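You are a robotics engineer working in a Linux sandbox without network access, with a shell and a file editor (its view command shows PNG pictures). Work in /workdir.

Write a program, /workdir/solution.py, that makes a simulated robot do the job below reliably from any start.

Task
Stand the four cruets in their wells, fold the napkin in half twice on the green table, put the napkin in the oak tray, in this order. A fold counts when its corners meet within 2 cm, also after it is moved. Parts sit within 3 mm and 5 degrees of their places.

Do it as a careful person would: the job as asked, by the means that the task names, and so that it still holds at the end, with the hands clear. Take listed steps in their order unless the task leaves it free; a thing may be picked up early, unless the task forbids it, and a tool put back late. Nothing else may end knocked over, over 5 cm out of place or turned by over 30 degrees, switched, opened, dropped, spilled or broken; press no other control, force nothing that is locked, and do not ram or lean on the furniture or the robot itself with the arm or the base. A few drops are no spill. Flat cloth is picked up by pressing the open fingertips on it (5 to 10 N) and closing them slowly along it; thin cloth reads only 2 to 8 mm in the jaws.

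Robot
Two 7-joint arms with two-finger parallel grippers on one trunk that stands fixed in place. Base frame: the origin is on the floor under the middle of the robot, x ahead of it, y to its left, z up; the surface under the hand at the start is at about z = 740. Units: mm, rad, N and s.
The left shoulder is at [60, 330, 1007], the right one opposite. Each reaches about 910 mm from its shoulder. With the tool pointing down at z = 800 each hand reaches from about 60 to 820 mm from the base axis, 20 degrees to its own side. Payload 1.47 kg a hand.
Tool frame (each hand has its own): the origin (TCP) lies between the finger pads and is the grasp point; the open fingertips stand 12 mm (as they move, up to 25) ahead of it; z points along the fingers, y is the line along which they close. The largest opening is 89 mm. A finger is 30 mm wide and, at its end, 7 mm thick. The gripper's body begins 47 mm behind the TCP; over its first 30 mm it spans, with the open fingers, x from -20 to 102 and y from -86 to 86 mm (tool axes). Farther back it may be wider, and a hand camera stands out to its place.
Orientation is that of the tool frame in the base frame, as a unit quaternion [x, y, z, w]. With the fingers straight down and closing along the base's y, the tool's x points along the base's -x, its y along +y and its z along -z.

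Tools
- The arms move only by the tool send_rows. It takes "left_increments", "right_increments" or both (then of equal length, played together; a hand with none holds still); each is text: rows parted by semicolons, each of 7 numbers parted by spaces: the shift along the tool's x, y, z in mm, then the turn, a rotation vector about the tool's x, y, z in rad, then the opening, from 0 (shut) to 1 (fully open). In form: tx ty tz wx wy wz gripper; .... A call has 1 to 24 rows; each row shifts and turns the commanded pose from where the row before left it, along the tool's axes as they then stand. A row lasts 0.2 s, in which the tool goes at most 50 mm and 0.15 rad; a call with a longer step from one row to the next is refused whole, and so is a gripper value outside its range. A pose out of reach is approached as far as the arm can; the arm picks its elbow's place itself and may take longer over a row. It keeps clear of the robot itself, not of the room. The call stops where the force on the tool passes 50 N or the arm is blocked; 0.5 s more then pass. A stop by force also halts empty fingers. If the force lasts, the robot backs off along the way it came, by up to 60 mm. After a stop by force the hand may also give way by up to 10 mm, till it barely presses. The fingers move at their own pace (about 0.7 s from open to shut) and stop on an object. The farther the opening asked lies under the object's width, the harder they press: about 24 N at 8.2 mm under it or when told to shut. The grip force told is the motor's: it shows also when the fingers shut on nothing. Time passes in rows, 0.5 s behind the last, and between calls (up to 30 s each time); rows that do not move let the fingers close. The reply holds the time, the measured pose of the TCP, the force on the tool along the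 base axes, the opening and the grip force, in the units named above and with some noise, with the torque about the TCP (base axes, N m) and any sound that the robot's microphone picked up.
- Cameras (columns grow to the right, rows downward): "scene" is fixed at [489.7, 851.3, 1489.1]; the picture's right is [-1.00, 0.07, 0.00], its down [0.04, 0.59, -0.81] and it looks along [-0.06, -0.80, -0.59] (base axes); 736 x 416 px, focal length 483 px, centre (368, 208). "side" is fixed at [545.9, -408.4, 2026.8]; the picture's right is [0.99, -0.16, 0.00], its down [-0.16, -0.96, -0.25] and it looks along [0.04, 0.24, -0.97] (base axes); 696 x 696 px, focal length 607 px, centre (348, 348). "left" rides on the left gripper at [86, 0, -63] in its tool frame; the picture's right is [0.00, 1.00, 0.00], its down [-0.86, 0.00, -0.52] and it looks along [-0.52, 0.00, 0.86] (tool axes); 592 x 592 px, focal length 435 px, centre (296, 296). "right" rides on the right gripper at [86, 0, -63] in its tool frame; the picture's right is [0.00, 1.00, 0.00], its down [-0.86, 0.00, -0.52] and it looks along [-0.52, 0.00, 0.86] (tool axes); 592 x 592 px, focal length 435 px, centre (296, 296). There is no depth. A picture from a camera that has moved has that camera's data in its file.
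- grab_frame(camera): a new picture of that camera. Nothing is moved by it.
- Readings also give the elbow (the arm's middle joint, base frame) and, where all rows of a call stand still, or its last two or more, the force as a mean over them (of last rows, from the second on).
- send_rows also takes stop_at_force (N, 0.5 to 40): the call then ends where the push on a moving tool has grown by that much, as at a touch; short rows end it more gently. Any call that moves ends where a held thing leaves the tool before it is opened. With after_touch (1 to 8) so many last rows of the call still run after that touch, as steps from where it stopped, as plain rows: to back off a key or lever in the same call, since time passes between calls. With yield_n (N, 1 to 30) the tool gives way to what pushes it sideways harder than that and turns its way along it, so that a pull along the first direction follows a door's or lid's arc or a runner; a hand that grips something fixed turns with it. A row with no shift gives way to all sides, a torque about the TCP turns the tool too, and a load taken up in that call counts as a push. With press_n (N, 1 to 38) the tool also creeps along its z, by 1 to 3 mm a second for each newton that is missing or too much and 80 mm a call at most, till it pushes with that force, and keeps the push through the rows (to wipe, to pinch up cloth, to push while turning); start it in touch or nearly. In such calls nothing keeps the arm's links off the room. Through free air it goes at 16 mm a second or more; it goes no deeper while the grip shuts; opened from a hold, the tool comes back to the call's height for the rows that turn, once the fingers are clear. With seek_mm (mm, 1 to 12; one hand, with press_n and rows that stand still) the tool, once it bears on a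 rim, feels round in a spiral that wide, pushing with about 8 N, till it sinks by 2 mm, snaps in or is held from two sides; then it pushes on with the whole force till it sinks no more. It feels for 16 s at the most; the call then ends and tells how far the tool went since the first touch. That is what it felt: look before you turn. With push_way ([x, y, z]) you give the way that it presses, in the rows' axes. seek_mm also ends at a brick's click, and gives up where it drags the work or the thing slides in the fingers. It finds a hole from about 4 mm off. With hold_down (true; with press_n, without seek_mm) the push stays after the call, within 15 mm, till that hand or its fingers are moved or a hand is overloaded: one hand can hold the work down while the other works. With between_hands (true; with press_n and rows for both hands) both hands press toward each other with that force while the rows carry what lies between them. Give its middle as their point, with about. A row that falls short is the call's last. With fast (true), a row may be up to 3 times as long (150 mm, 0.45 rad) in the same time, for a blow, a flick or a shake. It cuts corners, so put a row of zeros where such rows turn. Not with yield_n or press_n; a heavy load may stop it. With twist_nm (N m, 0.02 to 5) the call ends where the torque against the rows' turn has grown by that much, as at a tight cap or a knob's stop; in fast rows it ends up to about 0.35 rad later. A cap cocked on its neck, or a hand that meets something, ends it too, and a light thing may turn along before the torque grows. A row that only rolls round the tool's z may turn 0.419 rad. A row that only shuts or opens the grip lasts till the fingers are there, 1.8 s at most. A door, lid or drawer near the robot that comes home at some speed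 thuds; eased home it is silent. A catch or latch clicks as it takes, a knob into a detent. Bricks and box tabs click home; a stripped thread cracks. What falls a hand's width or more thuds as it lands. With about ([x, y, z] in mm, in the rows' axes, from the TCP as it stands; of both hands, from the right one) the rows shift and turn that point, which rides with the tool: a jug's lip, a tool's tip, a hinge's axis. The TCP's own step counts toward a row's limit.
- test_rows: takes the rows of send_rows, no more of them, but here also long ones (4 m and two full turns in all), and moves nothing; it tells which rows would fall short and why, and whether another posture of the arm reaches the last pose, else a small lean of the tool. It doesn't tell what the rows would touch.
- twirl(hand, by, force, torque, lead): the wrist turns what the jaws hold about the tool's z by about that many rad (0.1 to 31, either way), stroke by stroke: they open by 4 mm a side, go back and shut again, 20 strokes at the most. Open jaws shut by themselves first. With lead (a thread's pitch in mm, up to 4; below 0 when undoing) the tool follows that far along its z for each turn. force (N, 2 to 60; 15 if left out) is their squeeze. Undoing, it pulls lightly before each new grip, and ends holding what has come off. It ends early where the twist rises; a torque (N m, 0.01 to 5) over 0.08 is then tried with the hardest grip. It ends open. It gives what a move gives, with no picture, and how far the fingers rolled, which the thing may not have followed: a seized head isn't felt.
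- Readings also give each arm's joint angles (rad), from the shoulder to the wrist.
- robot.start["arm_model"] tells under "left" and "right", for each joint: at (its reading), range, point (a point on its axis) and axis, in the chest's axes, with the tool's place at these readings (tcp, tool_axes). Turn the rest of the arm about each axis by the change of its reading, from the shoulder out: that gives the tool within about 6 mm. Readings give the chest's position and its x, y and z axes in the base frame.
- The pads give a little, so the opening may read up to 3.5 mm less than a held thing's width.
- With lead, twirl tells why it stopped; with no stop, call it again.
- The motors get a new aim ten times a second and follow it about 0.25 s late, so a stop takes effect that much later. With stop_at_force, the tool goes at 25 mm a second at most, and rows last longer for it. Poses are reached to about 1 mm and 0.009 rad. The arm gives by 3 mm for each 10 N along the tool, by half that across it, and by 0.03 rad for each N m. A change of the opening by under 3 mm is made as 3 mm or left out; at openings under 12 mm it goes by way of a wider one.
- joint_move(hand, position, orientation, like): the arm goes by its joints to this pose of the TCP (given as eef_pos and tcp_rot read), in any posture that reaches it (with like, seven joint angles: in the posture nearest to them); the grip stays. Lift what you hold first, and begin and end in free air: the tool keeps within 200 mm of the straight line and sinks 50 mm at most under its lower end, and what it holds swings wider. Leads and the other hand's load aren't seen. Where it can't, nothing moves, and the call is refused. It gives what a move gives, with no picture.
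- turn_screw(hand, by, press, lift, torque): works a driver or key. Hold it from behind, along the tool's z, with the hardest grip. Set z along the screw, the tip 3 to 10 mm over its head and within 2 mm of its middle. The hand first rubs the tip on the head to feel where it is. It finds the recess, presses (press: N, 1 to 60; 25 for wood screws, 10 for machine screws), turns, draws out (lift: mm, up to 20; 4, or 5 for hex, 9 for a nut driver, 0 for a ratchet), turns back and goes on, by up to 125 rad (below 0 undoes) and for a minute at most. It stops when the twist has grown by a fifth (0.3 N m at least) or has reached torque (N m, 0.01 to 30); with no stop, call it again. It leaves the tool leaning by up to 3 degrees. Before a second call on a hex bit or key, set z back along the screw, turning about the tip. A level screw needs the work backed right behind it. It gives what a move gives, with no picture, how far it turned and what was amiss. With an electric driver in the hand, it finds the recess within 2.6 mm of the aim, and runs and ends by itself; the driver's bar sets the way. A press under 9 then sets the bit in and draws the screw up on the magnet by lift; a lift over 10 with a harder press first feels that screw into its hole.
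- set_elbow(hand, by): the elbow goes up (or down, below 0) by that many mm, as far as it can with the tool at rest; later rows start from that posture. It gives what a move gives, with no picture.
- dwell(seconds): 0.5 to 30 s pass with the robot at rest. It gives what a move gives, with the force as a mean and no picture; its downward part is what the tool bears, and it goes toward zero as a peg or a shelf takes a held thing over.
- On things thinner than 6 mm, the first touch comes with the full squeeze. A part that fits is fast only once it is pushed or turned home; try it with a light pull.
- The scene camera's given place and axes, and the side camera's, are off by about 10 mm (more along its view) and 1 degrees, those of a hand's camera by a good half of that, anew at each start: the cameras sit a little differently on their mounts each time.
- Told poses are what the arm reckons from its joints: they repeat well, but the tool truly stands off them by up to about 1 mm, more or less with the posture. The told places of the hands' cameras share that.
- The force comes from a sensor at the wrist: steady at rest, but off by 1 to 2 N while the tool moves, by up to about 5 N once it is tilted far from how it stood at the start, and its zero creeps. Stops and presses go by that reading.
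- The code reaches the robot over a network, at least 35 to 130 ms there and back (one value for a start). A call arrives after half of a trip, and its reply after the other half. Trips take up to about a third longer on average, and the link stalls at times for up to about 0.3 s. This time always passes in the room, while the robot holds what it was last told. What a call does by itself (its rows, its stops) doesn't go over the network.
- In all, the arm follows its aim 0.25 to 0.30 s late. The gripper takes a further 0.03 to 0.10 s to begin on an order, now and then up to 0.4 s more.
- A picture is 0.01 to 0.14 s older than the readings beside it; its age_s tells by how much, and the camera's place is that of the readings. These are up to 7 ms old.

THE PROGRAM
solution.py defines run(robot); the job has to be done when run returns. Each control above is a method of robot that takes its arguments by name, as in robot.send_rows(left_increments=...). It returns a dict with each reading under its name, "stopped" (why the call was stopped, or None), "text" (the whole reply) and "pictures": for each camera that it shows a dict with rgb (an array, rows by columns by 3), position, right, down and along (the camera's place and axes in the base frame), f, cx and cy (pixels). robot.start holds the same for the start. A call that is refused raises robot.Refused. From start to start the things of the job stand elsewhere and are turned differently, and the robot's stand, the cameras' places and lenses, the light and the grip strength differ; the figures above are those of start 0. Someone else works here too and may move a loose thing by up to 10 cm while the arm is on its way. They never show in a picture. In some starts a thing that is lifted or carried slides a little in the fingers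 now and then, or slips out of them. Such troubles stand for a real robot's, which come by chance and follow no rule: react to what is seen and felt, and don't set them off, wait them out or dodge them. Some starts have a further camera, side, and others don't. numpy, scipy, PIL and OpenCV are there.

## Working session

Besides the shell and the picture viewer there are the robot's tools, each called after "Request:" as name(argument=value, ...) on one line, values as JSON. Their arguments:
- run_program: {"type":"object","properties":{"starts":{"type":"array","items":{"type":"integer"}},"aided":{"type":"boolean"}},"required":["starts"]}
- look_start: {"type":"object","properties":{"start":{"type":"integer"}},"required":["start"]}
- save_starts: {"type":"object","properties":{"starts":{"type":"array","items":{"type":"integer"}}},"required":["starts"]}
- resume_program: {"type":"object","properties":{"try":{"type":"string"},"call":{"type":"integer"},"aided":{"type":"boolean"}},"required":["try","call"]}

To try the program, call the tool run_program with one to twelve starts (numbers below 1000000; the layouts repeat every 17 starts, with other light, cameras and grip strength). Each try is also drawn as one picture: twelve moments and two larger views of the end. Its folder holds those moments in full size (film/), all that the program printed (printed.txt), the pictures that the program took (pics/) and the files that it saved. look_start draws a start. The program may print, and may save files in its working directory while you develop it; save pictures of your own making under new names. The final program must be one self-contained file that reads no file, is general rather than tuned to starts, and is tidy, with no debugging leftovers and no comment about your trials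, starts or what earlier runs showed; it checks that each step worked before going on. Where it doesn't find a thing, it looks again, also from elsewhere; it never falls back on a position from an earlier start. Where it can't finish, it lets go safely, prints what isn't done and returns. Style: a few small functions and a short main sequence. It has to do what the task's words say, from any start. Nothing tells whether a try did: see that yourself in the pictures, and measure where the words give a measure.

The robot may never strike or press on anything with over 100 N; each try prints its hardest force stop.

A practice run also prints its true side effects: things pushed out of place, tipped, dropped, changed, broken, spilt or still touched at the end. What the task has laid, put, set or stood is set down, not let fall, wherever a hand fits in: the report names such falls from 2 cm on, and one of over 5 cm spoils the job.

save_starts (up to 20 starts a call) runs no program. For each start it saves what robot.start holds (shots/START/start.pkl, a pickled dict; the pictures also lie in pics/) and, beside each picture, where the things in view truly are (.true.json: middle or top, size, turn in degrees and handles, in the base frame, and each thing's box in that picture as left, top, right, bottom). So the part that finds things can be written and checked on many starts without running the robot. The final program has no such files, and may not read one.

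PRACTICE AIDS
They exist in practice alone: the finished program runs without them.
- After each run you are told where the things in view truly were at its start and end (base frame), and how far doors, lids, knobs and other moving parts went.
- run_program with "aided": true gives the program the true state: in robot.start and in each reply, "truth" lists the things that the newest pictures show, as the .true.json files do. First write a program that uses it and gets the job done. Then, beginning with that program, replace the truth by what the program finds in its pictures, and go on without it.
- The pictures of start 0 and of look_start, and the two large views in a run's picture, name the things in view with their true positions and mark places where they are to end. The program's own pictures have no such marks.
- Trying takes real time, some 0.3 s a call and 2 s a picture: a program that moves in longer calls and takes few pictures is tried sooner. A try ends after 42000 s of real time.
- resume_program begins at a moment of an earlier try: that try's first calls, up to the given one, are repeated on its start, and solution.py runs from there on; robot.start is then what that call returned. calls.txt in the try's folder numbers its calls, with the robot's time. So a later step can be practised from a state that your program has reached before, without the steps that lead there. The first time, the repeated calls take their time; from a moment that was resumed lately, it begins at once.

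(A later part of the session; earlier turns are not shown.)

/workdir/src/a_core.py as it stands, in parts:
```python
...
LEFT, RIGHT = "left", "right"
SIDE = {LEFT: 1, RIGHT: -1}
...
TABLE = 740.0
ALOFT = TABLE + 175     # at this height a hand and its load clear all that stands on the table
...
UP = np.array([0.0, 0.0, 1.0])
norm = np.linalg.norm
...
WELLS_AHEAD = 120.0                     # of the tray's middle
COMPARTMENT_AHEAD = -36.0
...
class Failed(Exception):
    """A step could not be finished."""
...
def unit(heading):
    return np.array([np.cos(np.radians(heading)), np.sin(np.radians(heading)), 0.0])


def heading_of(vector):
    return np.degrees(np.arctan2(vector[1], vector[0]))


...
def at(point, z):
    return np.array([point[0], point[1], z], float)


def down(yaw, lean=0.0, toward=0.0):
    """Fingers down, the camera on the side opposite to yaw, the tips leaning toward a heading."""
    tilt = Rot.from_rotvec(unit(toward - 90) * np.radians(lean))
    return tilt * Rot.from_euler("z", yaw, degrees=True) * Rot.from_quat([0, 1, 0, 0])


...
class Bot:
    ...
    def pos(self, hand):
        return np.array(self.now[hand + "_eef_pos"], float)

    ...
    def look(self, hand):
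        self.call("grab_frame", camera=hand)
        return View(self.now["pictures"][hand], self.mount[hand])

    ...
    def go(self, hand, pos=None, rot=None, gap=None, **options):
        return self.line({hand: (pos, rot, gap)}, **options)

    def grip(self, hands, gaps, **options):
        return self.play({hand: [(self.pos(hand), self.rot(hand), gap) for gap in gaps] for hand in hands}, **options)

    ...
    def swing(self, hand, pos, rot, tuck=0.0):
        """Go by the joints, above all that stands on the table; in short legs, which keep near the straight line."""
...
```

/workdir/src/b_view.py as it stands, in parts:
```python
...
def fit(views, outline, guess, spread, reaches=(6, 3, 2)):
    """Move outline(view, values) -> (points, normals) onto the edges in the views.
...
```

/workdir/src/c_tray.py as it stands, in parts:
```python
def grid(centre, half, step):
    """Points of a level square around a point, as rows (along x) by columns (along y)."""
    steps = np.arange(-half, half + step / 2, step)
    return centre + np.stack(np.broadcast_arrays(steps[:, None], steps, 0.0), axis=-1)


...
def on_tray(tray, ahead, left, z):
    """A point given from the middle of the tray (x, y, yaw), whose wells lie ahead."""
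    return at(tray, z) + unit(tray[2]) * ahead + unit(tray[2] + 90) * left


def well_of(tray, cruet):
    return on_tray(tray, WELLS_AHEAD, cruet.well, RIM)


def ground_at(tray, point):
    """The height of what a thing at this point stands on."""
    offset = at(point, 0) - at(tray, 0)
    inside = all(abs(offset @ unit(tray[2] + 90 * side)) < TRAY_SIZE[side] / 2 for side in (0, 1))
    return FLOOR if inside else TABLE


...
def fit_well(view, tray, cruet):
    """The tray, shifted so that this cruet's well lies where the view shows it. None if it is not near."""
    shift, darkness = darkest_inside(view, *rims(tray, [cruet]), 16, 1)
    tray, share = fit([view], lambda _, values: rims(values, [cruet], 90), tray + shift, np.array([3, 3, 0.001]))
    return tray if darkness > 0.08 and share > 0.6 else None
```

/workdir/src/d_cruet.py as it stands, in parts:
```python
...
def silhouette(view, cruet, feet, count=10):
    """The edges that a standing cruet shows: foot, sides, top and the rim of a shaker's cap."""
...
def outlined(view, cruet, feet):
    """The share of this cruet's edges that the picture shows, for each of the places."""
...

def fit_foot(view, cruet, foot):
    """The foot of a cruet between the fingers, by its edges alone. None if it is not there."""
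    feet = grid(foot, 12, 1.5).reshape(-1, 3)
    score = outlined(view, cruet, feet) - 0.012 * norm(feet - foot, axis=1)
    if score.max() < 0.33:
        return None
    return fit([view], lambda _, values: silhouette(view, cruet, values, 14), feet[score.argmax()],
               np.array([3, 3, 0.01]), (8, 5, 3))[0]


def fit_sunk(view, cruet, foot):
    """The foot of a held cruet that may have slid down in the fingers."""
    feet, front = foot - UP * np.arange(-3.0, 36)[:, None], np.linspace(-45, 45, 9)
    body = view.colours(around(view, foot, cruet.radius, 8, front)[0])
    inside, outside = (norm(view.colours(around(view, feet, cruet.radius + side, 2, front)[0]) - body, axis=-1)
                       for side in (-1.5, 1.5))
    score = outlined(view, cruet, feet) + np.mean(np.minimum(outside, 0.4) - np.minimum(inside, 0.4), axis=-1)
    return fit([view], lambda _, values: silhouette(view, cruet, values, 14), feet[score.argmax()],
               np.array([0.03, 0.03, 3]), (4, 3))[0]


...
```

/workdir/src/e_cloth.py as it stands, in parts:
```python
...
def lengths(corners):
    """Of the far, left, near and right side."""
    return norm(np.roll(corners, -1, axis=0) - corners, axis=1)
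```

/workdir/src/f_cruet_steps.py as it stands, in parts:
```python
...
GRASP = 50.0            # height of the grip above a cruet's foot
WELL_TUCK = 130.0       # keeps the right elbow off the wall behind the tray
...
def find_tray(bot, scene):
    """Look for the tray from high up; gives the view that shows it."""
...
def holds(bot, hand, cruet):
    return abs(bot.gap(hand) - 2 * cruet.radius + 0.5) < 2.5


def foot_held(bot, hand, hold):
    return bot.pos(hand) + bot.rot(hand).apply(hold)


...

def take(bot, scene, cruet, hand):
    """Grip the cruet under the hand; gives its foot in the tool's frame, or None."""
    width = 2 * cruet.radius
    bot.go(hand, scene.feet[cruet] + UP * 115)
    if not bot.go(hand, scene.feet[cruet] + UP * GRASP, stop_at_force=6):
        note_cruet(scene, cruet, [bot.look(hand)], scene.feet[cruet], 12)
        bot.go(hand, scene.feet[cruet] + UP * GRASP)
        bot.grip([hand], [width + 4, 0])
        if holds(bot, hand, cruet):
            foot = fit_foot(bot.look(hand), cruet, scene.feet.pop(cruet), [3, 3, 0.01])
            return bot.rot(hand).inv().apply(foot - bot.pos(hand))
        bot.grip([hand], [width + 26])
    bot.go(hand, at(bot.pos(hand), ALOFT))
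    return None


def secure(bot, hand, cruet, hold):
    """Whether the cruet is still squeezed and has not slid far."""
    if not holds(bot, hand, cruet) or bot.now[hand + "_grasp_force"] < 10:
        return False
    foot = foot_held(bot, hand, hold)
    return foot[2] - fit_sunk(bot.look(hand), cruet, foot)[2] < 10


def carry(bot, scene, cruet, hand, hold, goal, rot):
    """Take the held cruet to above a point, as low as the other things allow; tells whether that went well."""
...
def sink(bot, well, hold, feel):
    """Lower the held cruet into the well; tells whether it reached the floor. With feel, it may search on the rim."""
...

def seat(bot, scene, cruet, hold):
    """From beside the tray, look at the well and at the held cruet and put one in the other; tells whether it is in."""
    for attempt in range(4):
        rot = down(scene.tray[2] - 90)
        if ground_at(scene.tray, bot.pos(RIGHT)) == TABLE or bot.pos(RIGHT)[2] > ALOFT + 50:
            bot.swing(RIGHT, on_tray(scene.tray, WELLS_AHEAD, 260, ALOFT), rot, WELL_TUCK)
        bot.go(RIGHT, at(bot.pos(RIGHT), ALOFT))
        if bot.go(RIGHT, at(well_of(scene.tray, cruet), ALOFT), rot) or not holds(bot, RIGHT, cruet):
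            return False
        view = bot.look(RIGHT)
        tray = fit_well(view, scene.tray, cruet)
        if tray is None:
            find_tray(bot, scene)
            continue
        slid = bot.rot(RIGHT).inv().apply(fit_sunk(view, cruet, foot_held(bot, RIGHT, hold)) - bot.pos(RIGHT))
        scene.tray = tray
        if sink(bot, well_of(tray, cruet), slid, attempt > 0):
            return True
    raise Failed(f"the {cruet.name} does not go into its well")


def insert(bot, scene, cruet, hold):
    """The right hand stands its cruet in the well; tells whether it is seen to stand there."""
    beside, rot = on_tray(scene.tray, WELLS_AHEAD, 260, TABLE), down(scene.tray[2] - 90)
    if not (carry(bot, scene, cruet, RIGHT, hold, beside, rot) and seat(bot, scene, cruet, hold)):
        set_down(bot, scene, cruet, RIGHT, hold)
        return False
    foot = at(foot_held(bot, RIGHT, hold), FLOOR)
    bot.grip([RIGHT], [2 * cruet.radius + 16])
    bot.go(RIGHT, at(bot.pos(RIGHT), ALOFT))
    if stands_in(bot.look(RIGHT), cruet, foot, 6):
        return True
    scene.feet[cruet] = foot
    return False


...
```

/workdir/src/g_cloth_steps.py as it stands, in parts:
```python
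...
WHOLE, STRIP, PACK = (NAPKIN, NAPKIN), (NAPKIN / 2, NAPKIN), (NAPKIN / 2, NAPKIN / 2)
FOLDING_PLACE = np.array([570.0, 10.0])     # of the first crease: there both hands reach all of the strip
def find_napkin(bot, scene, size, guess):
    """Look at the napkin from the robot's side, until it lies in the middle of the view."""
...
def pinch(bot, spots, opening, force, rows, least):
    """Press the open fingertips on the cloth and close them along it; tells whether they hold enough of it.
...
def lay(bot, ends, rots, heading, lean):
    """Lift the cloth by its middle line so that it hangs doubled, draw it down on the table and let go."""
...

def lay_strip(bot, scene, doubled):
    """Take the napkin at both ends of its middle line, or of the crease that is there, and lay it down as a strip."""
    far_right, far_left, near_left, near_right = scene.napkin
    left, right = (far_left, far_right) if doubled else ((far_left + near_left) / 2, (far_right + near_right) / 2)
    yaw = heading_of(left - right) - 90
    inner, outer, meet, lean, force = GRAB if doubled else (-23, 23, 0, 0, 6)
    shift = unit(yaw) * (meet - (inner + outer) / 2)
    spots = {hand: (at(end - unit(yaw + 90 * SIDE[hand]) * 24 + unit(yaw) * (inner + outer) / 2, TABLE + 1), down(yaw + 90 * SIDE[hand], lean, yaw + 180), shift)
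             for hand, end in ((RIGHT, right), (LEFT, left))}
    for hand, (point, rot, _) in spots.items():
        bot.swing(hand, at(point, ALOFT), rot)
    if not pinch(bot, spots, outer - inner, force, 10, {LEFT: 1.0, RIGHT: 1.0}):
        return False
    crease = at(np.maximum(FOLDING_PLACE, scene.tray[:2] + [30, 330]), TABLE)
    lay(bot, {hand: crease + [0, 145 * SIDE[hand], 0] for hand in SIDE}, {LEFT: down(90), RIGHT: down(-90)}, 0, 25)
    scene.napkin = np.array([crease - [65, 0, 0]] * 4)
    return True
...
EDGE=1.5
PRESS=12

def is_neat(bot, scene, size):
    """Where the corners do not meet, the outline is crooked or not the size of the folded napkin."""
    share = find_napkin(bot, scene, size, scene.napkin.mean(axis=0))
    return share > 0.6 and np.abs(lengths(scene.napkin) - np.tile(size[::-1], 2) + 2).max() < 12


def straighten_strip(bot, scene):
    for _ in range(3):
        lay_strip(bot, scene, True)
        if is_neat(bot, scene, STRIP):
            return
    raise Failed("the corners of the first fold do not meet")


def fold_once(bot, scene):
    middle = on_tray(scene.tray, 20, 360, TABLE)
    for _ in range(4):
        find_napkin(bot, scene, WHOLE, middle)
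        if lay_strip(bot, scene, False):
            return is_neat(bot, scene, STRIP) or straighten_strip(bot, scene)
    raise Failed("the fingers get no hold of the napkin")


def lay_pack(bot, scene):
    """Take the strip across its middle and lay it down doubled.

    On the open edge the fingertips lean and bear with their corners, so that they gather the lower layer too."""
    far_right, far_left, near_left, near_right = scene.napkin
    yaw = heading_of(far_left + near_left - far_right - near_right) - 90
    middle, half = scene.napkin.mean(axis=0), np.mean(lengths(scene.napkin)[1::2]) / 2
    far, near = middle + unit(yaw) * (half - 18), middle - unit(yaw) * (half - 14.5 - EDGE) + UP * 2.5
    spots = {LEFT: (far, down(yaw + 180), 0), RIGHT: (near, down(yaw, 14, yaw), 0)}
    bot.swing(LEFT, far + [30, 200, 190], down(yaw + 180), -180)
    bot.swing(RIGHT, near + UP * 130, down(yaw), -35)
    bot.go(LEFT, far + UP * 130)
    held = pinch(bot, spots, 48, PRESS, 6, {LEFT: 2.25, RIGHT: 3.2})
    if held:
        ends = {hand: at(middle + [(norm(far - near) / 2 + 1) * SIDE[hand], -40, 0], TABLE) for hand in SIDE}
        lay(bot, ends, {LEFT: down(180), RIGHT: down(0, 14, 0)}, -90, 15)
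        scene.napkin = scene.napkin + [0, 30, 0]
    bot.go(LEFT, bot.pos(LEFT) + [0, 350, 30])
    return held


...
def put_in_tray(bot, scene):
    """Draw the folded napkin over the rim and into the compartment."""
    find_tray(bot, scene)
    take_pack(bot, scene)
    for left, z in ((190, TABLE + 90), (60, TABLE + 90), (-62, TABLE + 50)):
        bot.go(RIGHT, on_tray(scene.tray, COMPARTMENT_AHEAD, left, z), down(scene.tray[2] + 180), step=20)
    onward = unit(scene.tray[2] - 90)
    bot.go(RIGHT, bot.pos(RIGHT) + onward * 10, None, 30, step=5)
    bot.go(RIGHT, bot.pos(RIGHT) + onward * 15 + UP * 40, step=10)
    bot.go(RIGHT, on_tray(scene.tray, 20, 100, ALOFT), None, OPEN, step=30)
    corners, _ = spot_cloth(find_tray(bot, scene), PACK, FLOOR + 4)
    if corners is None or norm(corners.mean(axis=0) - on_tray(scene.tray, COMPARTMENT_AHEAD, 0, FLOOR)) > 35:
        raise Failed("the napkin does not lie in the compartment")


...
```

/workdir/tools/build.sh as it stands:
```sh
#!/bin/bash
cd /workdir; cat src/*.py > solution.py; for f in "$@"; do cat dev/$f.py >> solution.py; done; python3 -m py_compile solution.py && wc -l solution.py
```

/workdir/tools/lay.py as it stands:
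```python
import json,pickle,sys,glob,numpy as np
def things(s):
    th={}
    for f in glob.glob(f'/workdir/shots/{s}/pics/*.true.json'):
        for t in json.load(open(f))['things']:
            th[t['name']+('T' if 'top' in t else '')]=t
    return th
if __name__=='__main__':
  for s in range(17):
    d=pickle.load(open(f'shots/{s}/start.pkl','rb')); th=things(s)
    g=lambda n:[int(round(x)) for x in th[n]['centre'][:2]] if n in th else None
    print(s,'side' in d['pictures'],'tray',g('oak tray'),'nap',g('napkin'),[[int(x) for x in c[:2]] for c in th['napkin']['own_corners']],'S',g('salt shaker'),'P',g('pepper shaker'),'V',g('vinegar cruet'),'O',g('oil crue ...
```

View /workdir/v/a.png

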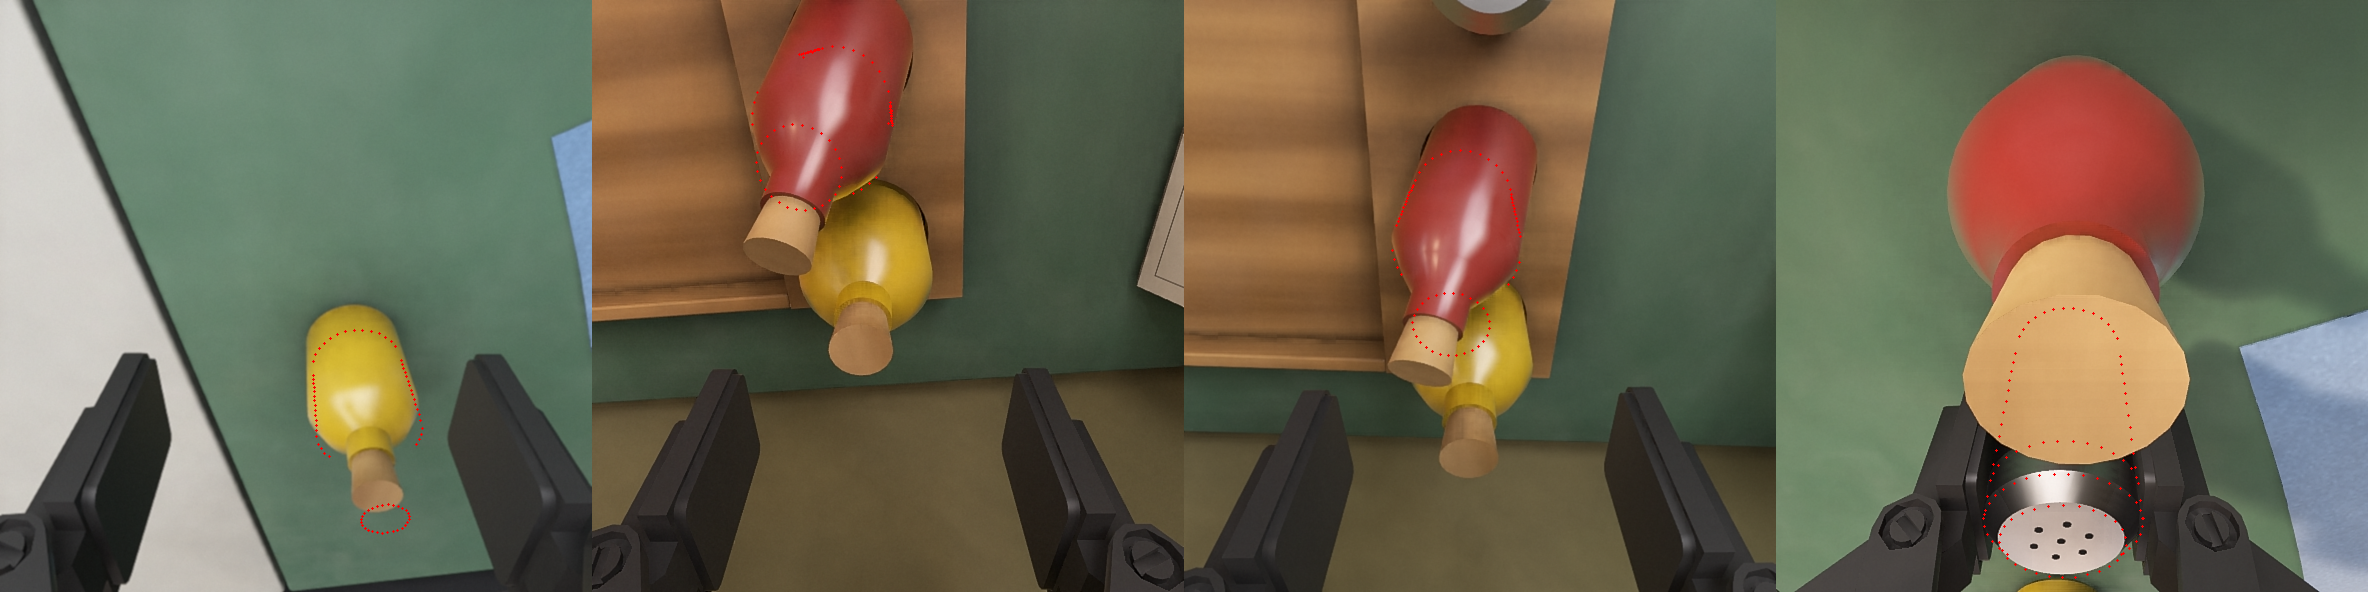

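```bash
cd /workdir; cp -r src src_bak_018; python3 - <<'E'
s=open('src/d_cruet.py').read()
old=s[s.index('def fit_foot'):s.index('def fit_sunk')]
s=s.replace(old,'''def fit_foot(view, cruet, foot):
    """The foot of a cruet between the fingers, by its edges alone."""
    feet = grid(foot, 12, 1.5).reshape(-1, 3)
    score = outlined(view, cruet, feet) - 0.012 * norm(feet - foot, axis=1)
    return fit([view], lambda _, values: silhouette(view, cruet, values, 14), feet[score.argmax()],
               np.array([3, 3, 0.01]), (8, 5, 3))[0]


''')
open('src/d_cruet.py','w').write(s)

s=open('src/f_cruet_steps.py').read()
old=s[s.index('def take('):s.index('def secure')]
s=s.replace(old,'''def take(bot, scene, cruet, hand):
    """Grip the cruet under the hand; gives its foot in the tool's frame, or None."""
    width, foot = 2 * cruet.radius, scene.feet[cruet]
    bot.go(hand, foot + UP * 115)
    if not bot.go(hand, foot + UP * GRASP, stop_at_force=6):
        foot = fit_foot(bot.look(hand), cruet, foot)
        bot.go(hand, foot + UP * GRASP)
        bot.grip([hand], [width + 4, 0])
        if holds(bot, hand, cruet):
            del scene.feet[cruet]
            return bot.rot(hand).inv().apply(fit_foot(bot.look(hand), cruet, foot) - bot.pos(hand))
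        bot.grip([hand], [width + 26])
    bot.go(hand, at(bot.pos(hand), ALOFT))
    return None


''')
old=s[s.index('def seat('):s.index('def insert')]
s=s.replace(old,'''def beside_wells(scene):
    return on_tray(scene.tray, WELLS_AHEAD, 260, ALOFT)


def seat(bot, scene, cruet, hold):
    """Look at the well and at the held cruet and put one in the other; tells whether it is in.

    The hand comes from beside the tray, and goes back there with a cruet that does not go in."""
    for feel in (False, False, True):
        rot = down(scene.tray[2] - 90)
        if ground_at(scene.tray, bot.pos(RIGHT)) == TABLE or bot.pos(RIGHT)[2] > ALOFT + 50:
            bot.swing(RIGHT, beside_wells(scene), rot, WELL_TUCK)
        if bot.go(RIGHT, at(well_of(scene.tray, cruet), ALOFT), rot) or not holds(bot, RIGHT, cruet):
            break
        view = bot.look(RIGHT)
        tray = fit_well(view, scene.tray, cruet)
        if tray is None:
            find_tray(bot, scene)
            continue
        slid = bot.rot(RIGHT).inv().apply(fit_sunk(view, cruet, foot_held(bot, RIGHT, hold)) - bot.pos(RIGHT))
        scene.tray = tray
        if sink(bot, well_of(tray, cruet), slid, feel):
            return True
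        bot.go(RIGHT, at(bot.pos(RIGHT), ALOFT))
    if holds(bot, RIGHT, cruet):
        bot.go(RIGHT, beside_wells(scene))
    return False


''')
s=s.replace('''    beside, rot = on_tray(scene.tray, WELLS_AHEAD, 260, TABLE), down(scene.tray[2] - 90)
    if not (carry(bot, scene, cruet, RIGHT, hold, beside, rot) and seat(bot, scene, cruet, hold)):
''','''    arrived = carry(bot, scene, cruet, RIGHT, hold, beside_wells(scene), down(scene.tray[2] - 90))
    if not (arrived and seat(bot, scene, cruet, hold)):
''')
open('src/f_cruet_steps.py','w').write(s)

s=open('src/g_cloth_steps.py').read()
old=s[s.index('def lay_strip('):s.index('def lay_pack')]
s=s.replace(old,'''def is_neat(bot, scene, size):
    """Where the corners do not meet, the outline is crooked or not the size of the folded napkin."""
    share = find_napkin(bot, scene, size, scene.napkin.mean(axis=0))
    return share > 0.6 and np.abs(lengths(scene.napkin) - np.tile(size[::-1], 2) + 2).max() < 12


def lay_strip(bot, scene):
    """Take the napkin at both ends of its middle line and lay it down as a strip."""
    far_right, far_left, near_left, near_right = scene.napkin
    left, right = (far_left + near_left) / 2, (far_right + near_right) / 2
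    spots = {hand: (at(end - unit(heading_of(outward)) * 24, TABLE + 1), down(heading_of(outward)), 0)
             for hand, end, outward in ((RIGHT, right, right - left), (LEFT, left, left - right))}
    for hand, (point, rot, _) in spots.items():
        bot.swing(hand, at(point, ALOFT), rot)
    if not pinch(bot, spots, 46, 6, 10, {LEFT: 1.0, RIGHT: 1.0}):
        return False
    crease = at(np.maximum(FOLDING_PLACE, scene.tray[:2] + [30, 330]), TABLE)
    lay(bot, {hand: crease + [0, 145 * SIDE[hand], 0] for hand in SIDE}, {LEFT: down(90), RIGHT: down(-90)}, 0, 25)
    scene.napkin = np.array([crease - [65, 0, 0]] * 4)
    return True


def fold_once(bot, scene):
    middle = on_tray(scene.tray, 20, 360, TABLE)
    for _ in range(4):
        find_napkin(bot, scene, WHOLE, middle)
        if lay_strip(bot, scene):
            if is_neat(bot, scene, STRIP):
                return
            raise Failed("the corners of the first fold do not meet")
    raise Failed("the fingers get no hold of the napkin")


''')
s=s.replace("(half - 14.5 - EDGE)","(half - 16.5)").replace("48, PRESS, 6","48, 16, 6")
s=s.replace('''        straighten_strip(bot, scene)
''','')
s=s.replace('''        bot.go(RIGHT, on_tray(scene.tray, COMPARTMENT_AHEAD, left, z), down(scene.tray[2] + 180), step=20)''','''        bot.go(RIGHT, on_tray(scene.tray, COMPARTMENT_AHEAD + 2, left, z), down(scene.tray[2] + 180), step=20)''').replace("(-62, TABLE + 50)","(-65, TABLE + 50)")
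open('src/g_cloth_steps.py','w').write(s)
E
tools/build.sh log; python3 tools/lay.py 2>/dev/null | head -24
```

```text
1059 solution.py
0 True tray [510, -430] nap [531, -85] [[723, -226], [671, 106], [339, 54], [387, -273]] S [670, 241] P [401, 217] V [487, 240] O [587, 194] L [424, 184, 1060] R [425, -182, 1077]
1 True tray [460, -480] nap [467, -134] [[650, -287], [619, 48], [284, 17], [312, -313]] S [371, 152] P [664, 115] V [674, 187] O [439, 161] L [486, 620, 1013] R [390, -248, 1088]
2 True tray [410, -280] nap [445, 82] [[636, -60], [586, 272], [254, 222], [300, -106]] S [296, 328] P [296, 390] V [480, 376] O [706, 302] L [370, 277, 1073] R [461, -26, 988]
3 True tray [510, -380] nap [494, -27] [[690, -162], [627, 168], [298, 106], [356, -219]] S [350, 285] P [638, 226] V [701, 211] O [471, 261] L [343, 613, 1025] R [433, -162, 998]
4 True tray [560, -330] nap [563, 6] [[766, -120], [689, 204], [362, 130], [434, -193]] S [575, 254] P [456, 369] V [428, 229] O [605, 356] L [346, 181, 1116] R [444, -129, 1049]
5 True tray [410, -380] nap [445, -18] [[636, -160], [586, 173], [254, 122], [300, -205]] S [573, 268] P [443, 366] V [382, 187] O [310, 232] L [365, 142, 1086] R [429, -171, 1016]
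6 True tray [410, -330] nap [408, 55] [[592, -96], [558, 238], [224, 204], [254, -125]] S [663, 227] P [487, 255] V [361, 366] O [251, 401] L [442, 298, 988] R [443, -134, 1039]
7 True tray None nap [595, -68] [[786, -210], [736, 123], [404, 72], [450, -255]] S [503, 254] P [486, 147] V [672, 227] O [411, 114] L [428, 175, 1012] R [365, -140, 1092]
8 True tray [410, -330] nap [428, 4] [[613, -146], [577, 188], [243, 152], [275, -177]] S [315, 330] P [484, 406] V [437, 273] O [549, 379] L [458, 272, 1011] R [448, -116, 1006]
9 True tray [460, -330] nap [447, 63] [[642, -74], [583, 257], [253, 198], [307, -129]] S [593, 268] P [343, 316] V [490, 387] O [766, 340] L [451, 311, 987] R [441, -140, 997]
10 True tray [410, -480] nap [410, -77] [[610, -204], [540, 114], [213, 50], [278, -273]] S [468, 98] P [372, 79] V [440, 207] O [516, 232] L [375, 111, 1068] R [405, -222, 1079]
11 True tray [510, -330] nap [518, 11] [[707, -134], [661, 199], [329, 154], [370, -175]] S [424, 228] P [724, 218] V [520, 232] O [714, 292] L [471, 251, 984] R [443, -133, 1004]
12 True tray [560, -380] nap [595, -18] [[786, -160], [736, 173], [404, 122], [450, -205]] S [403, 198] P [772, 210] V [435, 279] O [553, 280] L [412, 210, 1027] R [421, -190, 1074]
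13 True tray [410, -380] nap [417, -29] [[605, -175], [562, 158], [229, 115], [268, -213]] S [390, 163] P [387, 339] V [342, 250] O [699, 331] L [419, 194, 1017] R [439, -145, 1001]
14 True tray [510, -330] nap [521, 6] [[701, -150], [675, 186], [341, 160], [363, -170]] S [550, 281] P [653, 342] V [408, 330] O [737, 279] L [484, 234, 1009] R [454, -89, 1026]
15 True tray [410, -380] nap [419, -33] [[617, -167], [552, 164], [223, 98], [283, -227]] S [736, 235] P [496, 252] V [276, 271] O [433, 206] L [433, 163, 992] R [421, -191, 1078]
16 True tray [560, -330] nap [578, 68] [[768, -73], [723, 249], [390, 204], [432, -116]] S [389, 217] P [458, 300] V [601, 383] O [683, 265] L [459, 308, 989] R [453, -90, 1013]
```

Request:
run_program(starts=[3181,3188,3189,3190,3191,3192,3193,3194,3195,3179,3180,3183], aided=true)

```text
start 3181: the program ran to its end; ended at 469 s after 311 calls; force stops 0; side effects: none; picture: runs/019_start3181/film.png
truly, at the start (base frame, mm): salt shaker middle [296.0, 328.0, 771.0], turned -48.0 degrees; pepper shaker middle [296.0, 390.0, 773.0], turned -177.0 degrees; vinegar cruet middle [480.0, 376.0, 785.0], turned 64.0 degrees; oil cruet middle [706.0, 302.0, 785.0], turned 84.0 degrees; napkin middle [445.0, 82.0, 741.0], its own corners [[636.0, -60.0, 741.0], [586.0, 273.0, 741.0], [254.0, 222.0, 741.0], [300.0, -105.0, 741.0]], 100% lying open; green table top [595.0, 17.0, 740.0], turned 90.0 degrees; oak tray top [374.0, -280.0, 748.0], turned 90.0 degrees; oak tray middle [410.0, -280.0, 752.0], turned -90.0 degrees; tray leaflet middle [816.0, -183.0, 873.0], turned -99.0 degrees
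truly, at the end (base frame, mm): salt shaker middle [531.0, -183.0, 779.0], turned -82.0 degrees; pepper shaker middle [531.0, -238.0, 781.0], turned 137.0 degrees; vinegar cruet middle [531.0, -299.0, 793.0], turned 34.0 degrees; oil cruet middle [531.0, -368.0, 793.0], turned 56.0 degrees; napkin middle [374.0, -277.0, 750.0], its own corners [[297.0, -195.0, 750.0], [295.0, -194.0, 751.0], [293.0, -194.0, 752.0], [298.0, -195.0, 749.0]], 26% lying open; green table top [595.0, 17.0, 740.0], turned 90.0 degrees; oak tray top [374.0, -280.0, 748.0], turned 90.0 degrees; oak tray middle [410.0, -280.0, 752.0], turned -90.0 degrees; tray leaflet middle [816.0, -183.0, 873.0], turned -99.0 degrees

start 3188: the program ran to its end; ended at 418 s after 293 calls; force stops 0; side effects: none; picture: runs/019_start3188/film.png
truly, at the start (base frame, mm): salt shaker middle [593.0, 268.0, 771.0], turned 112.0 degrees; pepper shaker middle [343.0, 316.0, 773.0], turned -168.0 degrees; vinegar cruet middle [490.0, 387.0, 785.0], turned 1.0 degrees; oil cruet middle [766.0, 340.0, 785.0], turned -51.0 degrees; napkin middle [447.0, 63.0, 741.0], its own corners [[642.0, -74.0, 741.0], [583.0, 257.0, 741.0], [253.0, 198.0, 741.0], [307.0, -129.0, 741.0]], 100% lying open; green table top [645.0, -33.0, 740.0], turned 90.0 degrees; oak tray top [424.0, -330.0, 748.0], turned 90.0 degrees; oak tray middle [460.0, -330.0, 752.0], turned -90.0 degrees
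truly, at the end (base frame, mm): salt shaker middle [580.0, -232.0, 779.0], turned 93.0 degrees; pepper shaker middle [580.0, -287.0, 781.0], turned 177.0 degrees; vinegar cruet middle [580.0, -348.0, 793.0], turned -35.0 degrees; oil cruet middle [580.0, -417.0, 793.0], turned -81.0 degrees; napkin middle [425.0, -326.0, 750.0], its own corners [[348.0, -243.0, 749.0], [345.0, -243.0, 751.0], [344.0, -243.0, 752.0], [348.0, -246.0, 749.0]], 27% lying open; green table top [645.0, -33.0, 740.0], turned 90.0 degrees; oak tray top [424.0, -330.0, 748.0], turned 90.0 degrees; oak tray middle [460.0, -330.0, 752.0], turned -90.0 degrees; tray leaflet middle [850.0, -193.0, 873.0], turned -98.0 degrees

start 3189: the program ran to its end; ended at 240 s after 198 calls; force stops 1, the hardest at 50 N; side effects: none; picture: runs/019_start3189/film.png
truly, at the start (base frame, mm): salt shaker middle [468.0, 98.0, 772.0], turned -145.0 degrees; pepper shaker middle [372.0, 79.0, 774.0], turned -16.0 degrees; vinegar cruet middle [440.0, 207.0, 785.0], turned 92.0 degrees; oil cruet middle [516.0, 232.0, 785.0], turned -21.0 degrees; napkin middle [410.0, -77.0, 742.0], its own corners [[610.0, -204.0, 741.0], [540.0, 114.0, 741.0], [213.0, 50.0, 741.0], [278.0, -273.0, 741.0]], 98% lying open; green table top [595.0, -183.0, 740.0], turned 90.0 degrees; oak tray top [374.0, -480.0, 748.0], turned 90.0 degrees; oak tray middle [410.0, -480.0, 752.0], turned -90.0 degrees
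truly, at the end (base frame, mm): salt shaker middle [530.0, -385.0, 779.0], turned -101.0 degrees; pepper shaker middle [468.0, -55.0, 757.0], turned 178.0 degrees; vinegar cruet middle [440.0, 207.0, 785.0], turned 92.0 degrees; oil cruet middle [516.0, 232.0, 785.0], turned -21.0 degrees; napkin middle [412.0, -77.0, 741.0], its own corners [[610.0, -209.0, 741.0], [539.0, 119.0, 741.0], [220.0, 59.0, 741.0], [277.0, -273.0, 741.0]], 99% lying open; green table top [595.0, -183.0, 740.0], turned 90.0 degrees; oak tray top [374.0, -480.0, 748.0], turned 90.0 degrees

start 3190: the program ran to its end; ended at 392 s after 273 calls; force stops 0; side effects: none; picture: runs/019_start3190/film.png
truly, at the start (base frame, mm): salt shaker middle [424.0, 228.0, 771.0], turned 151.0 degrees; pepper shaker middle [724.0, 218.0, 773.0], turned 13.0 degrees; vinegar cruet middle [520.0, 232.0, 785.0], turned 95.0 degrees; oil cruet middle [713.0, 292.0, 785.0], turned -131.0 degrees; napkin middle [518.0, 11.0, 741.0], its own corners [[707.0, -134.0, 741.0], [661.0, 200.0, 741.0], [329.0, 154.0, 741.0], [371.0, -174.0, 741.0]], 100% lying open; green table top [695.0, -33.0, 740.0], turned 90.0 degrees; oak tray top [474.0, -330.0, 748.0], turned 90.0 degrees; oak tray middle [510.0, -330.0, 752.0], turned -90.0 degrees
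truly, at the end (base frame, mm): salt shaker middle [630.0, -233.0, 779.0], turned -156.0 degrees; pepper shaker middle [630.0, -288.0, 781.0], turned 21.0 degrees; vinegar cruet middle [631.0, -349.0, 793.0], turned 79.0 degrees; oil cruet middle [631.0, -416.0, 793.0], turned -152.0 degrees; napkin middle [474.0, -327.0, 750.0], its own corners [[398.0, -244.0, 749.0], [396.0, -243.0, 750.0], [394.0, -243.0, 751.0], [397.0, -246.0, 749.0]], 26% lying open; green table top [695.0, -33.0, 740.0], turned 90.0 degrees; oak tray top [474.0, -330.0, 748.0], turned 90.0 degrees; oak tray middle [510.0, -330.0, 752.0], turned -90.0 degrees; tray leaflet middle [928.0, -227.0, 873.0], turned -94.0 degrees

start 3191: the program ran to its end; ended at 411 s after 287 calls; force stops 0; side effects: none; picture: runs/019_start3191/film.png
truly, at the start (base frame, mm): salt shaker middle [403.0, 198.0, 771.0], turned -10.0 degrees; pepper shaker middle [772.0, 210.0, 773.0], turned -160.0 degrees; vinegar cruet middle [435.0, 279.0, 785.0], turned -93.0 degrees; oil cruet middle [553.0, 280.0, 785.0], turned 90.0 degrees; napkin middle [595.0, -18.0, 741.0], its own corners [[786.0, -160.0, 741.0], [736.0, 173.0, 741.0], [404.0, 122.0, 741.0], [450.0, -205.0, 741.0]], 100% lying open; green table top [745.0, -83.0, 740.0], turned 90.0 degrees; oak tray top [524.0, -380.0, 748.0], turned 90.0 degrees; oak tray middle [560.0, -380.0, 752.0], turned -90.0 degrees
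truly, at the end (base frame, mm): salt shaker middle [681.0, -282.0, 779.0], turned -16.0 degrees; pepper shaker middle [681.0, -339.0, 781.0], turned -170.0 degrees; vinegar cruet middle [681.0, -398.0, 793.0], turned -106.0 degrees; oil cruet middle [681.0, -468.0, 793.0], turned 78.0 degrees; napkin middle [527.0, -380.0, 750.0], its own corners [[454.0, -294.0, 749.0], [452.0, -293.0, 750.0], [451.0, -293.0, 751.0], [452.0, -298.0, 749.0]], 26% lying open; green table top [745.0, -83.0, 740.0], turned 90.0 degrees; oak tray top [524.0, -380.0, 748.0], turned 90.0 degrees; oak tray middle [560.0, -380.0, 752.0], turned -90.0 degrees; tray leaflet middle [935.0, -325.0, 873.0], turned -95.0 degrees

start 3192: the program ran to its end; ended at 394 s after 261 calls; force stops 0; side effects: none; picture: runs/019_start3192/film.png
truly, at the start (base frame, mm): salt shaker middle [390.0, 163.0, 771.0], turned -85.0 degrees; pepper shaker middle [387.0, 339.0, 773.0], turned -53.0 degrees; vinegar cruet middle [342.0, 250.0, 785.0], turned -61.0 degrees; oil cruet middle [699.0, 331.0, 785.0], turned 25.0 degrees; napkin middle [417.0, -29.0, 741.0], its own corners [[605.0, -175.0, 741.0], [562.0, 158.0, 741.0], [229.0, 115.0, 741.0], [268.0, -213.0, 741.0]], 100% lying open; green table top [595.0, -83.0, 740.0], turned 90.0 degrees; oak tray top [374.0, -380.0, 748.0], turned 90.0 degrees; oak tray middle [410.0, -380.0, 752.0], turned -90.0 degrees
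truly, at the end (base frame, mm): salt shaker middle [530.0, -285.0, 779.0], turned -82.0 degrees; pepper shaker middle [531.0, -339.0, 781.0], turned -97.0 degrees; vinegar cruet middle [529.0, -401.0, 793.0], turned -65.0 degrees; oil cruet middle [529.0, -469.0, 793.0], turned 4.0 degrees; napkin middle [375.0, -377.0, 750.0], its own corners [[301.0, -292.0, 749.0], [298.0, -292.0, 750.0], [297.0, -292.0, 751.0], [299.0, -295.0, 749.0]], 26% lying open; green table top [595.0, -83.0, 740.0], turned 90.0 degrees; oak tray top [374.0, -380.0, 748.0], turned 90.0 degrees; oak tray middle [410.0, -380.0, 752.0], turned -90.0 degrees; tray leaflet middle [771.0, -316.0, 873.0], turned -97.0 degrees

start 3193: the program ran to its end; ended at 433 s after 297 calls; force stops 0; side effects: none; picture: runs/019_start3193/film.png
truly, at the start (base frame, mm): salt shaker middle [550.0, 281.0, 771.0], turned -129.0 degrees; pepper shaker middle [653.0, 342.0, 773.0], turned 91.0 degrees; vinegar cruet middle [408.0, 330.0, 785.0], turned 124.0 degrees; oil cruet middle [737.0, 279.0, 785.0], turned -90.0 degrees; napkin middle [521.0, 6.0, 741.0], its own corners [[701.0, -150.0, 741.0], [675.0, 186.0, 741.0], [341.0, 160.0, 741.0], [363.0, -170.0, 741.0]], 100% lying open; green table top [695.0, -33.0, 740.0], turned 90.0 degrees; oak tray top [474.0, -330.0, 748.0], turned 90.0 degrees; oak tray middle [510.0, -330.0, 752.0], turned -90.0 degrees; tray leaflet middle [841.0, -302.0, 873.0], turned -93.0 degrees
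truly, at the end (base frame, mm): salt shaker middle [631.0, -234.0, 779.0], turned -166.0 degrees; pepper shaker middle [630.0, -287.0, 781.0], turned 47.0 degrees; vinegar cruet middle [630.0, -349.0, 793.0], turned 106.0 degrees; oil cruet middle [631.0, -417.0, 793.0], turned -108.0 degrees; napkin middle [474.0, -328.0, 750.0], its own corners [[397.0, -246.0, 749.0], [396.0, -245.0, 750.0], [395.0, -245.0, 751.0], [396.0, -250.0, 749.0]], 26% lying open; green table top [695.0, -33.0, 740.0], turned 90.0 degrees; oak tray top [474.0, -330.0, 748.0], turned 90.0 degrees; oak tray middle [510.0, -330.0, 752.0], turned -90.0 degrees; tray leaflet middle [841.0, -302.0, 873.0], turned -93.0 degrees

start 3194: the program ran to its end; ended at 223 s after 181 calls; force stops 0; side effects: none; picture: runs/019_start3194/film.png
truly, at the start (base frame, mm): salt shaker middle [736.0, 235.0, 771.0], turned -85.0 degrees; pepper shaker middle [496.0, 252.0, 773.0], turned -148.0 degrees; vinegar cruet middle [276.0, 271.0, 785.0], turned 28.0 degrees; oil cruet middle [433.0, 206.0, 785.0], turned -1.0 degrees; napkin middle [419.0, -33.0, 741.0], its own corners [[617.0, -167.0, 741.0], [552.0, 163.0, 741.0], [223.0, 98.0, 741.0], [283.0, -227.0, 741.0]], 100% lying open; green table top [595.0, -83.0, 740.0], turned 90.0 degrees; oak tray top [374.0, -380.0, 748.0], turned 90.0 degrees; oak tray middle [410.0, -380.0, 752.0], turned -90.0 degrees
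truly, at the end (base frame, mm): salt shaker middle [531.0, -282.0, 779.0], turned -104.0 degrees; pepper shaker middle [508.0, 200.0, 757.0], turned -142.0 degrees; vinegar cruet middle [276.0, 271.0, 785.0], turned 28.0 degrees; oil cruet middle [431.0, 207.0, 785.0], turned -1.0 degrees; napkin middle [419.0, -33.0, 741.0], its own corners [[617.0, -167.0, 741.0], [553.0, 163.0, 741.0], [223.0, 98.0, 741.0], [283.0, -227.0, 741.0]], 100% lying open; green table top [595.0, -83.0, 740.0], turned 90.0 degrees; oak tray top [374.0, -380.0, 748.0], turned 90.0 degrees

start 3195: the program ran to its end; ended at 391 s after 269 calls; force stops 0; side effects: none; picture: runs/019_start3195/film.png
truly, at the start (base frame, mm): salt shaker middle [389.0, 217.0, 771.0], turned 177.0 degrees; pepper shaker middle [458.0, 300.0, 773.0], turned -67.0 degrees; vinegar cruet middle [601.0, 383.0, 785.0], turned -100.0 degrees; oil cruet middle [683.0, 265.0, 785.0], turned 56.0 degrees; napkin middle [578.0, 68.0, 742.0], its own corners [[768.0, -73.0, 741.0], [723.0, 249.0, 741.0], [390.0, 204.0, 740.0], [432.0, -116.0, 741.0]], 98% lying open; green table top [745.0, -33.0, 740.0], turned 90.0 degrees; oak tray top [524.0, -330.0, 748.0], turned 90.0 degrees; oak tray middle [560.0, -330.0, 752.0], turned -90.0 degrees
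truly, at the end (base frame, mm): salt shaker middle [680.0, -232.0, 779.0], turned 173.0 degrees; pepper shaker middle [681.0, -287.0, 781.0], turned -82.0 degrees; vinegar cruet middle [681.0, -348.0, 793.0], turned -125.0 degrees; oil cruet middle [681.0, -417.0, 793.0], turned 38.0 degrees; napkin middle [523.0, -326.0, 750.0], its own corners [[446.0, -243.0, 749.0], [445.0, -243.0, 750.0], [443.0, -244.0, 750.0], [445.0, -248.0, 749.0]], 26% lying open; green table top [745.0, -33.0, 740.0], turned 90.0 degrees; oak tray top [524.0, -330.0, 748.0], turned 90.0 degrees; oak tray middle [560.0, -330.0, 752.0], turned -90.0 degrees; tray leaflet middle [978.0, -222.0, 873.0], turned -94.0 degrees

start 3179: the program ran to its end; ended at 430 s after 278 calls; force stops 0; side effects: none; picture: runs/019_start3179/film.png
truly, at the start (base frame, mm): salt shaker middle [670.0, 241.0, 771.0], turned 95.0 degrees; pepper shaker middle [401.0, 217.0, 773.0], turned 11.0 degrees; vinegar cruet middle [487.0, 240.0, 785.0], turned -128.0 degrees; oil cruet middle [587.0, 194.0, 785.0], turned 138.0 degrees; napkin middle [531.0, -85.0, 741.0], its own corners [[723.0, -226.0, 741.0], [671.0, 106.0, 741.0], [339.0, 54.0, 741.0], [387.0, -273.0, 741.0]], 100% lying open; green table top [695.0, -133.0, 740.0], turned 90.0 degrees; oak tray top [474.0, -430.0, 748.0], turned 90.0 degrees; oak tray middle [510.0, -430.0, 752.0], turned -90.0 degrees
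truly, at the end (base frame, mm): salt shaker middle [631.0, -333.0, 779.0], turned 83.0 degrees; pepper shaker middle [629.0, -388.0, 781.0], turned 53.0 degrees; vinegar cruet middle [630.0, -448.0, 793.0], turned -144.0 degrees; oil cruet middle [630.0, -516.0, 793.0], turned 123.0 degrees; napkin middle [473.0, -427.0, 750.0], its own corners [[396.0, -345.0, 749.0], [394.0, -344.0, 750.0], [392.0, -344.0, 751.0], [394.0, -347.0, 749.0]], 26% lying open; green table top [695.0, -133.0, 740.0], turned 90.0 degrees; oak tray top [474.0, -430.0, 748.0], turned 90.0 degrees; oak tray middle [510.0, -430.0, 752.0], turned -90.0 degrees; tray leaflet middle [906.0, -317.0, 873.0], turned -104.0 degrees

start 3180: the program ran to its end; ended at 386 s after 254 calls; force stops 0; side effects: none; picture: runs/019_start3180/film.png
truly, at the start (base frame, mm): salt shaker middle [371.0, 152.0, 771.0], turned -142.0 degrees; pepper shaker middle [664.0, 115.0, 773.0], turned 132.0 degrees; vinegar cruet middle [674.0, 187.0, 785.0], turned 78.0 degrees; oil cruet middle [439.0, 161.0, 785.0], turned 8.0 degrees; napkin middle [467.0, -134.0, 741.0], its own corners [[650.0, -287.0, 741.0], [619.0, 48.0, 741.0], [284.0, 17.0, 741.0], [312.0, -313.0, 741.0]], 100% lying open; green table top [645.0, -183.0, 740.0], turned 90.0 degrees; oak tray top [424.0, -480.0, 748.0], turned 90.0 degrees; oak tray middle [460.0, -480.0, 752.0], turned -90.0 degrees
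truly, at the end (base frame, mm): salt shaker middle [580.0, -384.0, 779.0], turned 122.0 degrees; pepper shaker middle [580.0, -437.0, 781.0], turned 126.0 degrees; vinegar cruet middle [579.0, -498.0, 793.0], turned 55.0 degrees; oil cruet middle [581.0, -567.0, 793.0], turned 6.0 degrees; napkin middle [425.0, -479.0, 750.0], its own corners [[349.0, -395.0, 749.0], [347.0, -395.0, 750.0], [346.0, -395.0, 751.0], [347.0, -399.0, 749.0]], 26% lying open; green table top [645.0, -183.0, 740.0], turned 90.0 degrees; oak tray top [424.0, -480.0, 748.0], turned 90.0 degrees; oak tray middle [460.0, -480.0, 752.0], turned -90.0 degrees; tray leaflet middle [832.0, -409.0, 873.0], turned -76.0 degrees

start 3183: the program ran to its end; ended at 386 s after 274 calls; force stops 0; side effects: none; picture: runs/019_start3183/film.png
truly, at the start (base frame, mm): salt shaker middle [575.0, 254.0, 771.0], turned 114.0 degrees; pepper shaker middle [456.0, 369.0, 773.0], turned 58.0 degrees; vinegar cruet middle [428.0, 229.0, 785.0], turned -125.0 degrees; oil cruet middle [605.0, 356.0, 785.0], turned -62.0 degrees; napkin middle [563.0, 6.0, 741.0], its own corners [[766.0, -120.0, 741.0], [689.0, 204.0, 741.0], [362.0, 130.0, 741.0], [434.0, -193.0, 741.0]], 100% lying open; green table top [745.0, -33.0, 740.0], turned 90.0 degrees; oak tray top [524.0, -330.0, 748.0], turned 90.0 degrees; oak tray middle [560.0, -330.0, 752.0], turned -90.0 degrees
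truly, at the end (base frame, mm): salt shaker middle [679.0, -233.0, 779.0], turned 97.0 degrees; pepper shaker middle [681.0, -289.0, 781.0], turned 25.0 degrees; vinegar cruet middle [681.0, -349.0, 793.0], turned -122.0 degrees; oil cruet middle [681.0, -417.0, 793.0], turned -91.0 degrees; napkin middle [526.0, -330.0, 750.0], its own corners [[451.0, -245.0, 749.0], [451.0, -246.0, 750.0], [449.0, -244.0, 751.0], [451.0, -248.0, 749.0]], 26% lying open; green table top [745.0, -33.0, 740.0], turned 90.0 degrees; oak tray top [524.0, -330.0, 748.0], turned 90.0 degrees; oak tray middle [560.0, -330.0, 752.0], turned -90.0 degrees; tray leaflet middle [968.0, -187.0, 873.0], turned -73.0 degrees
```

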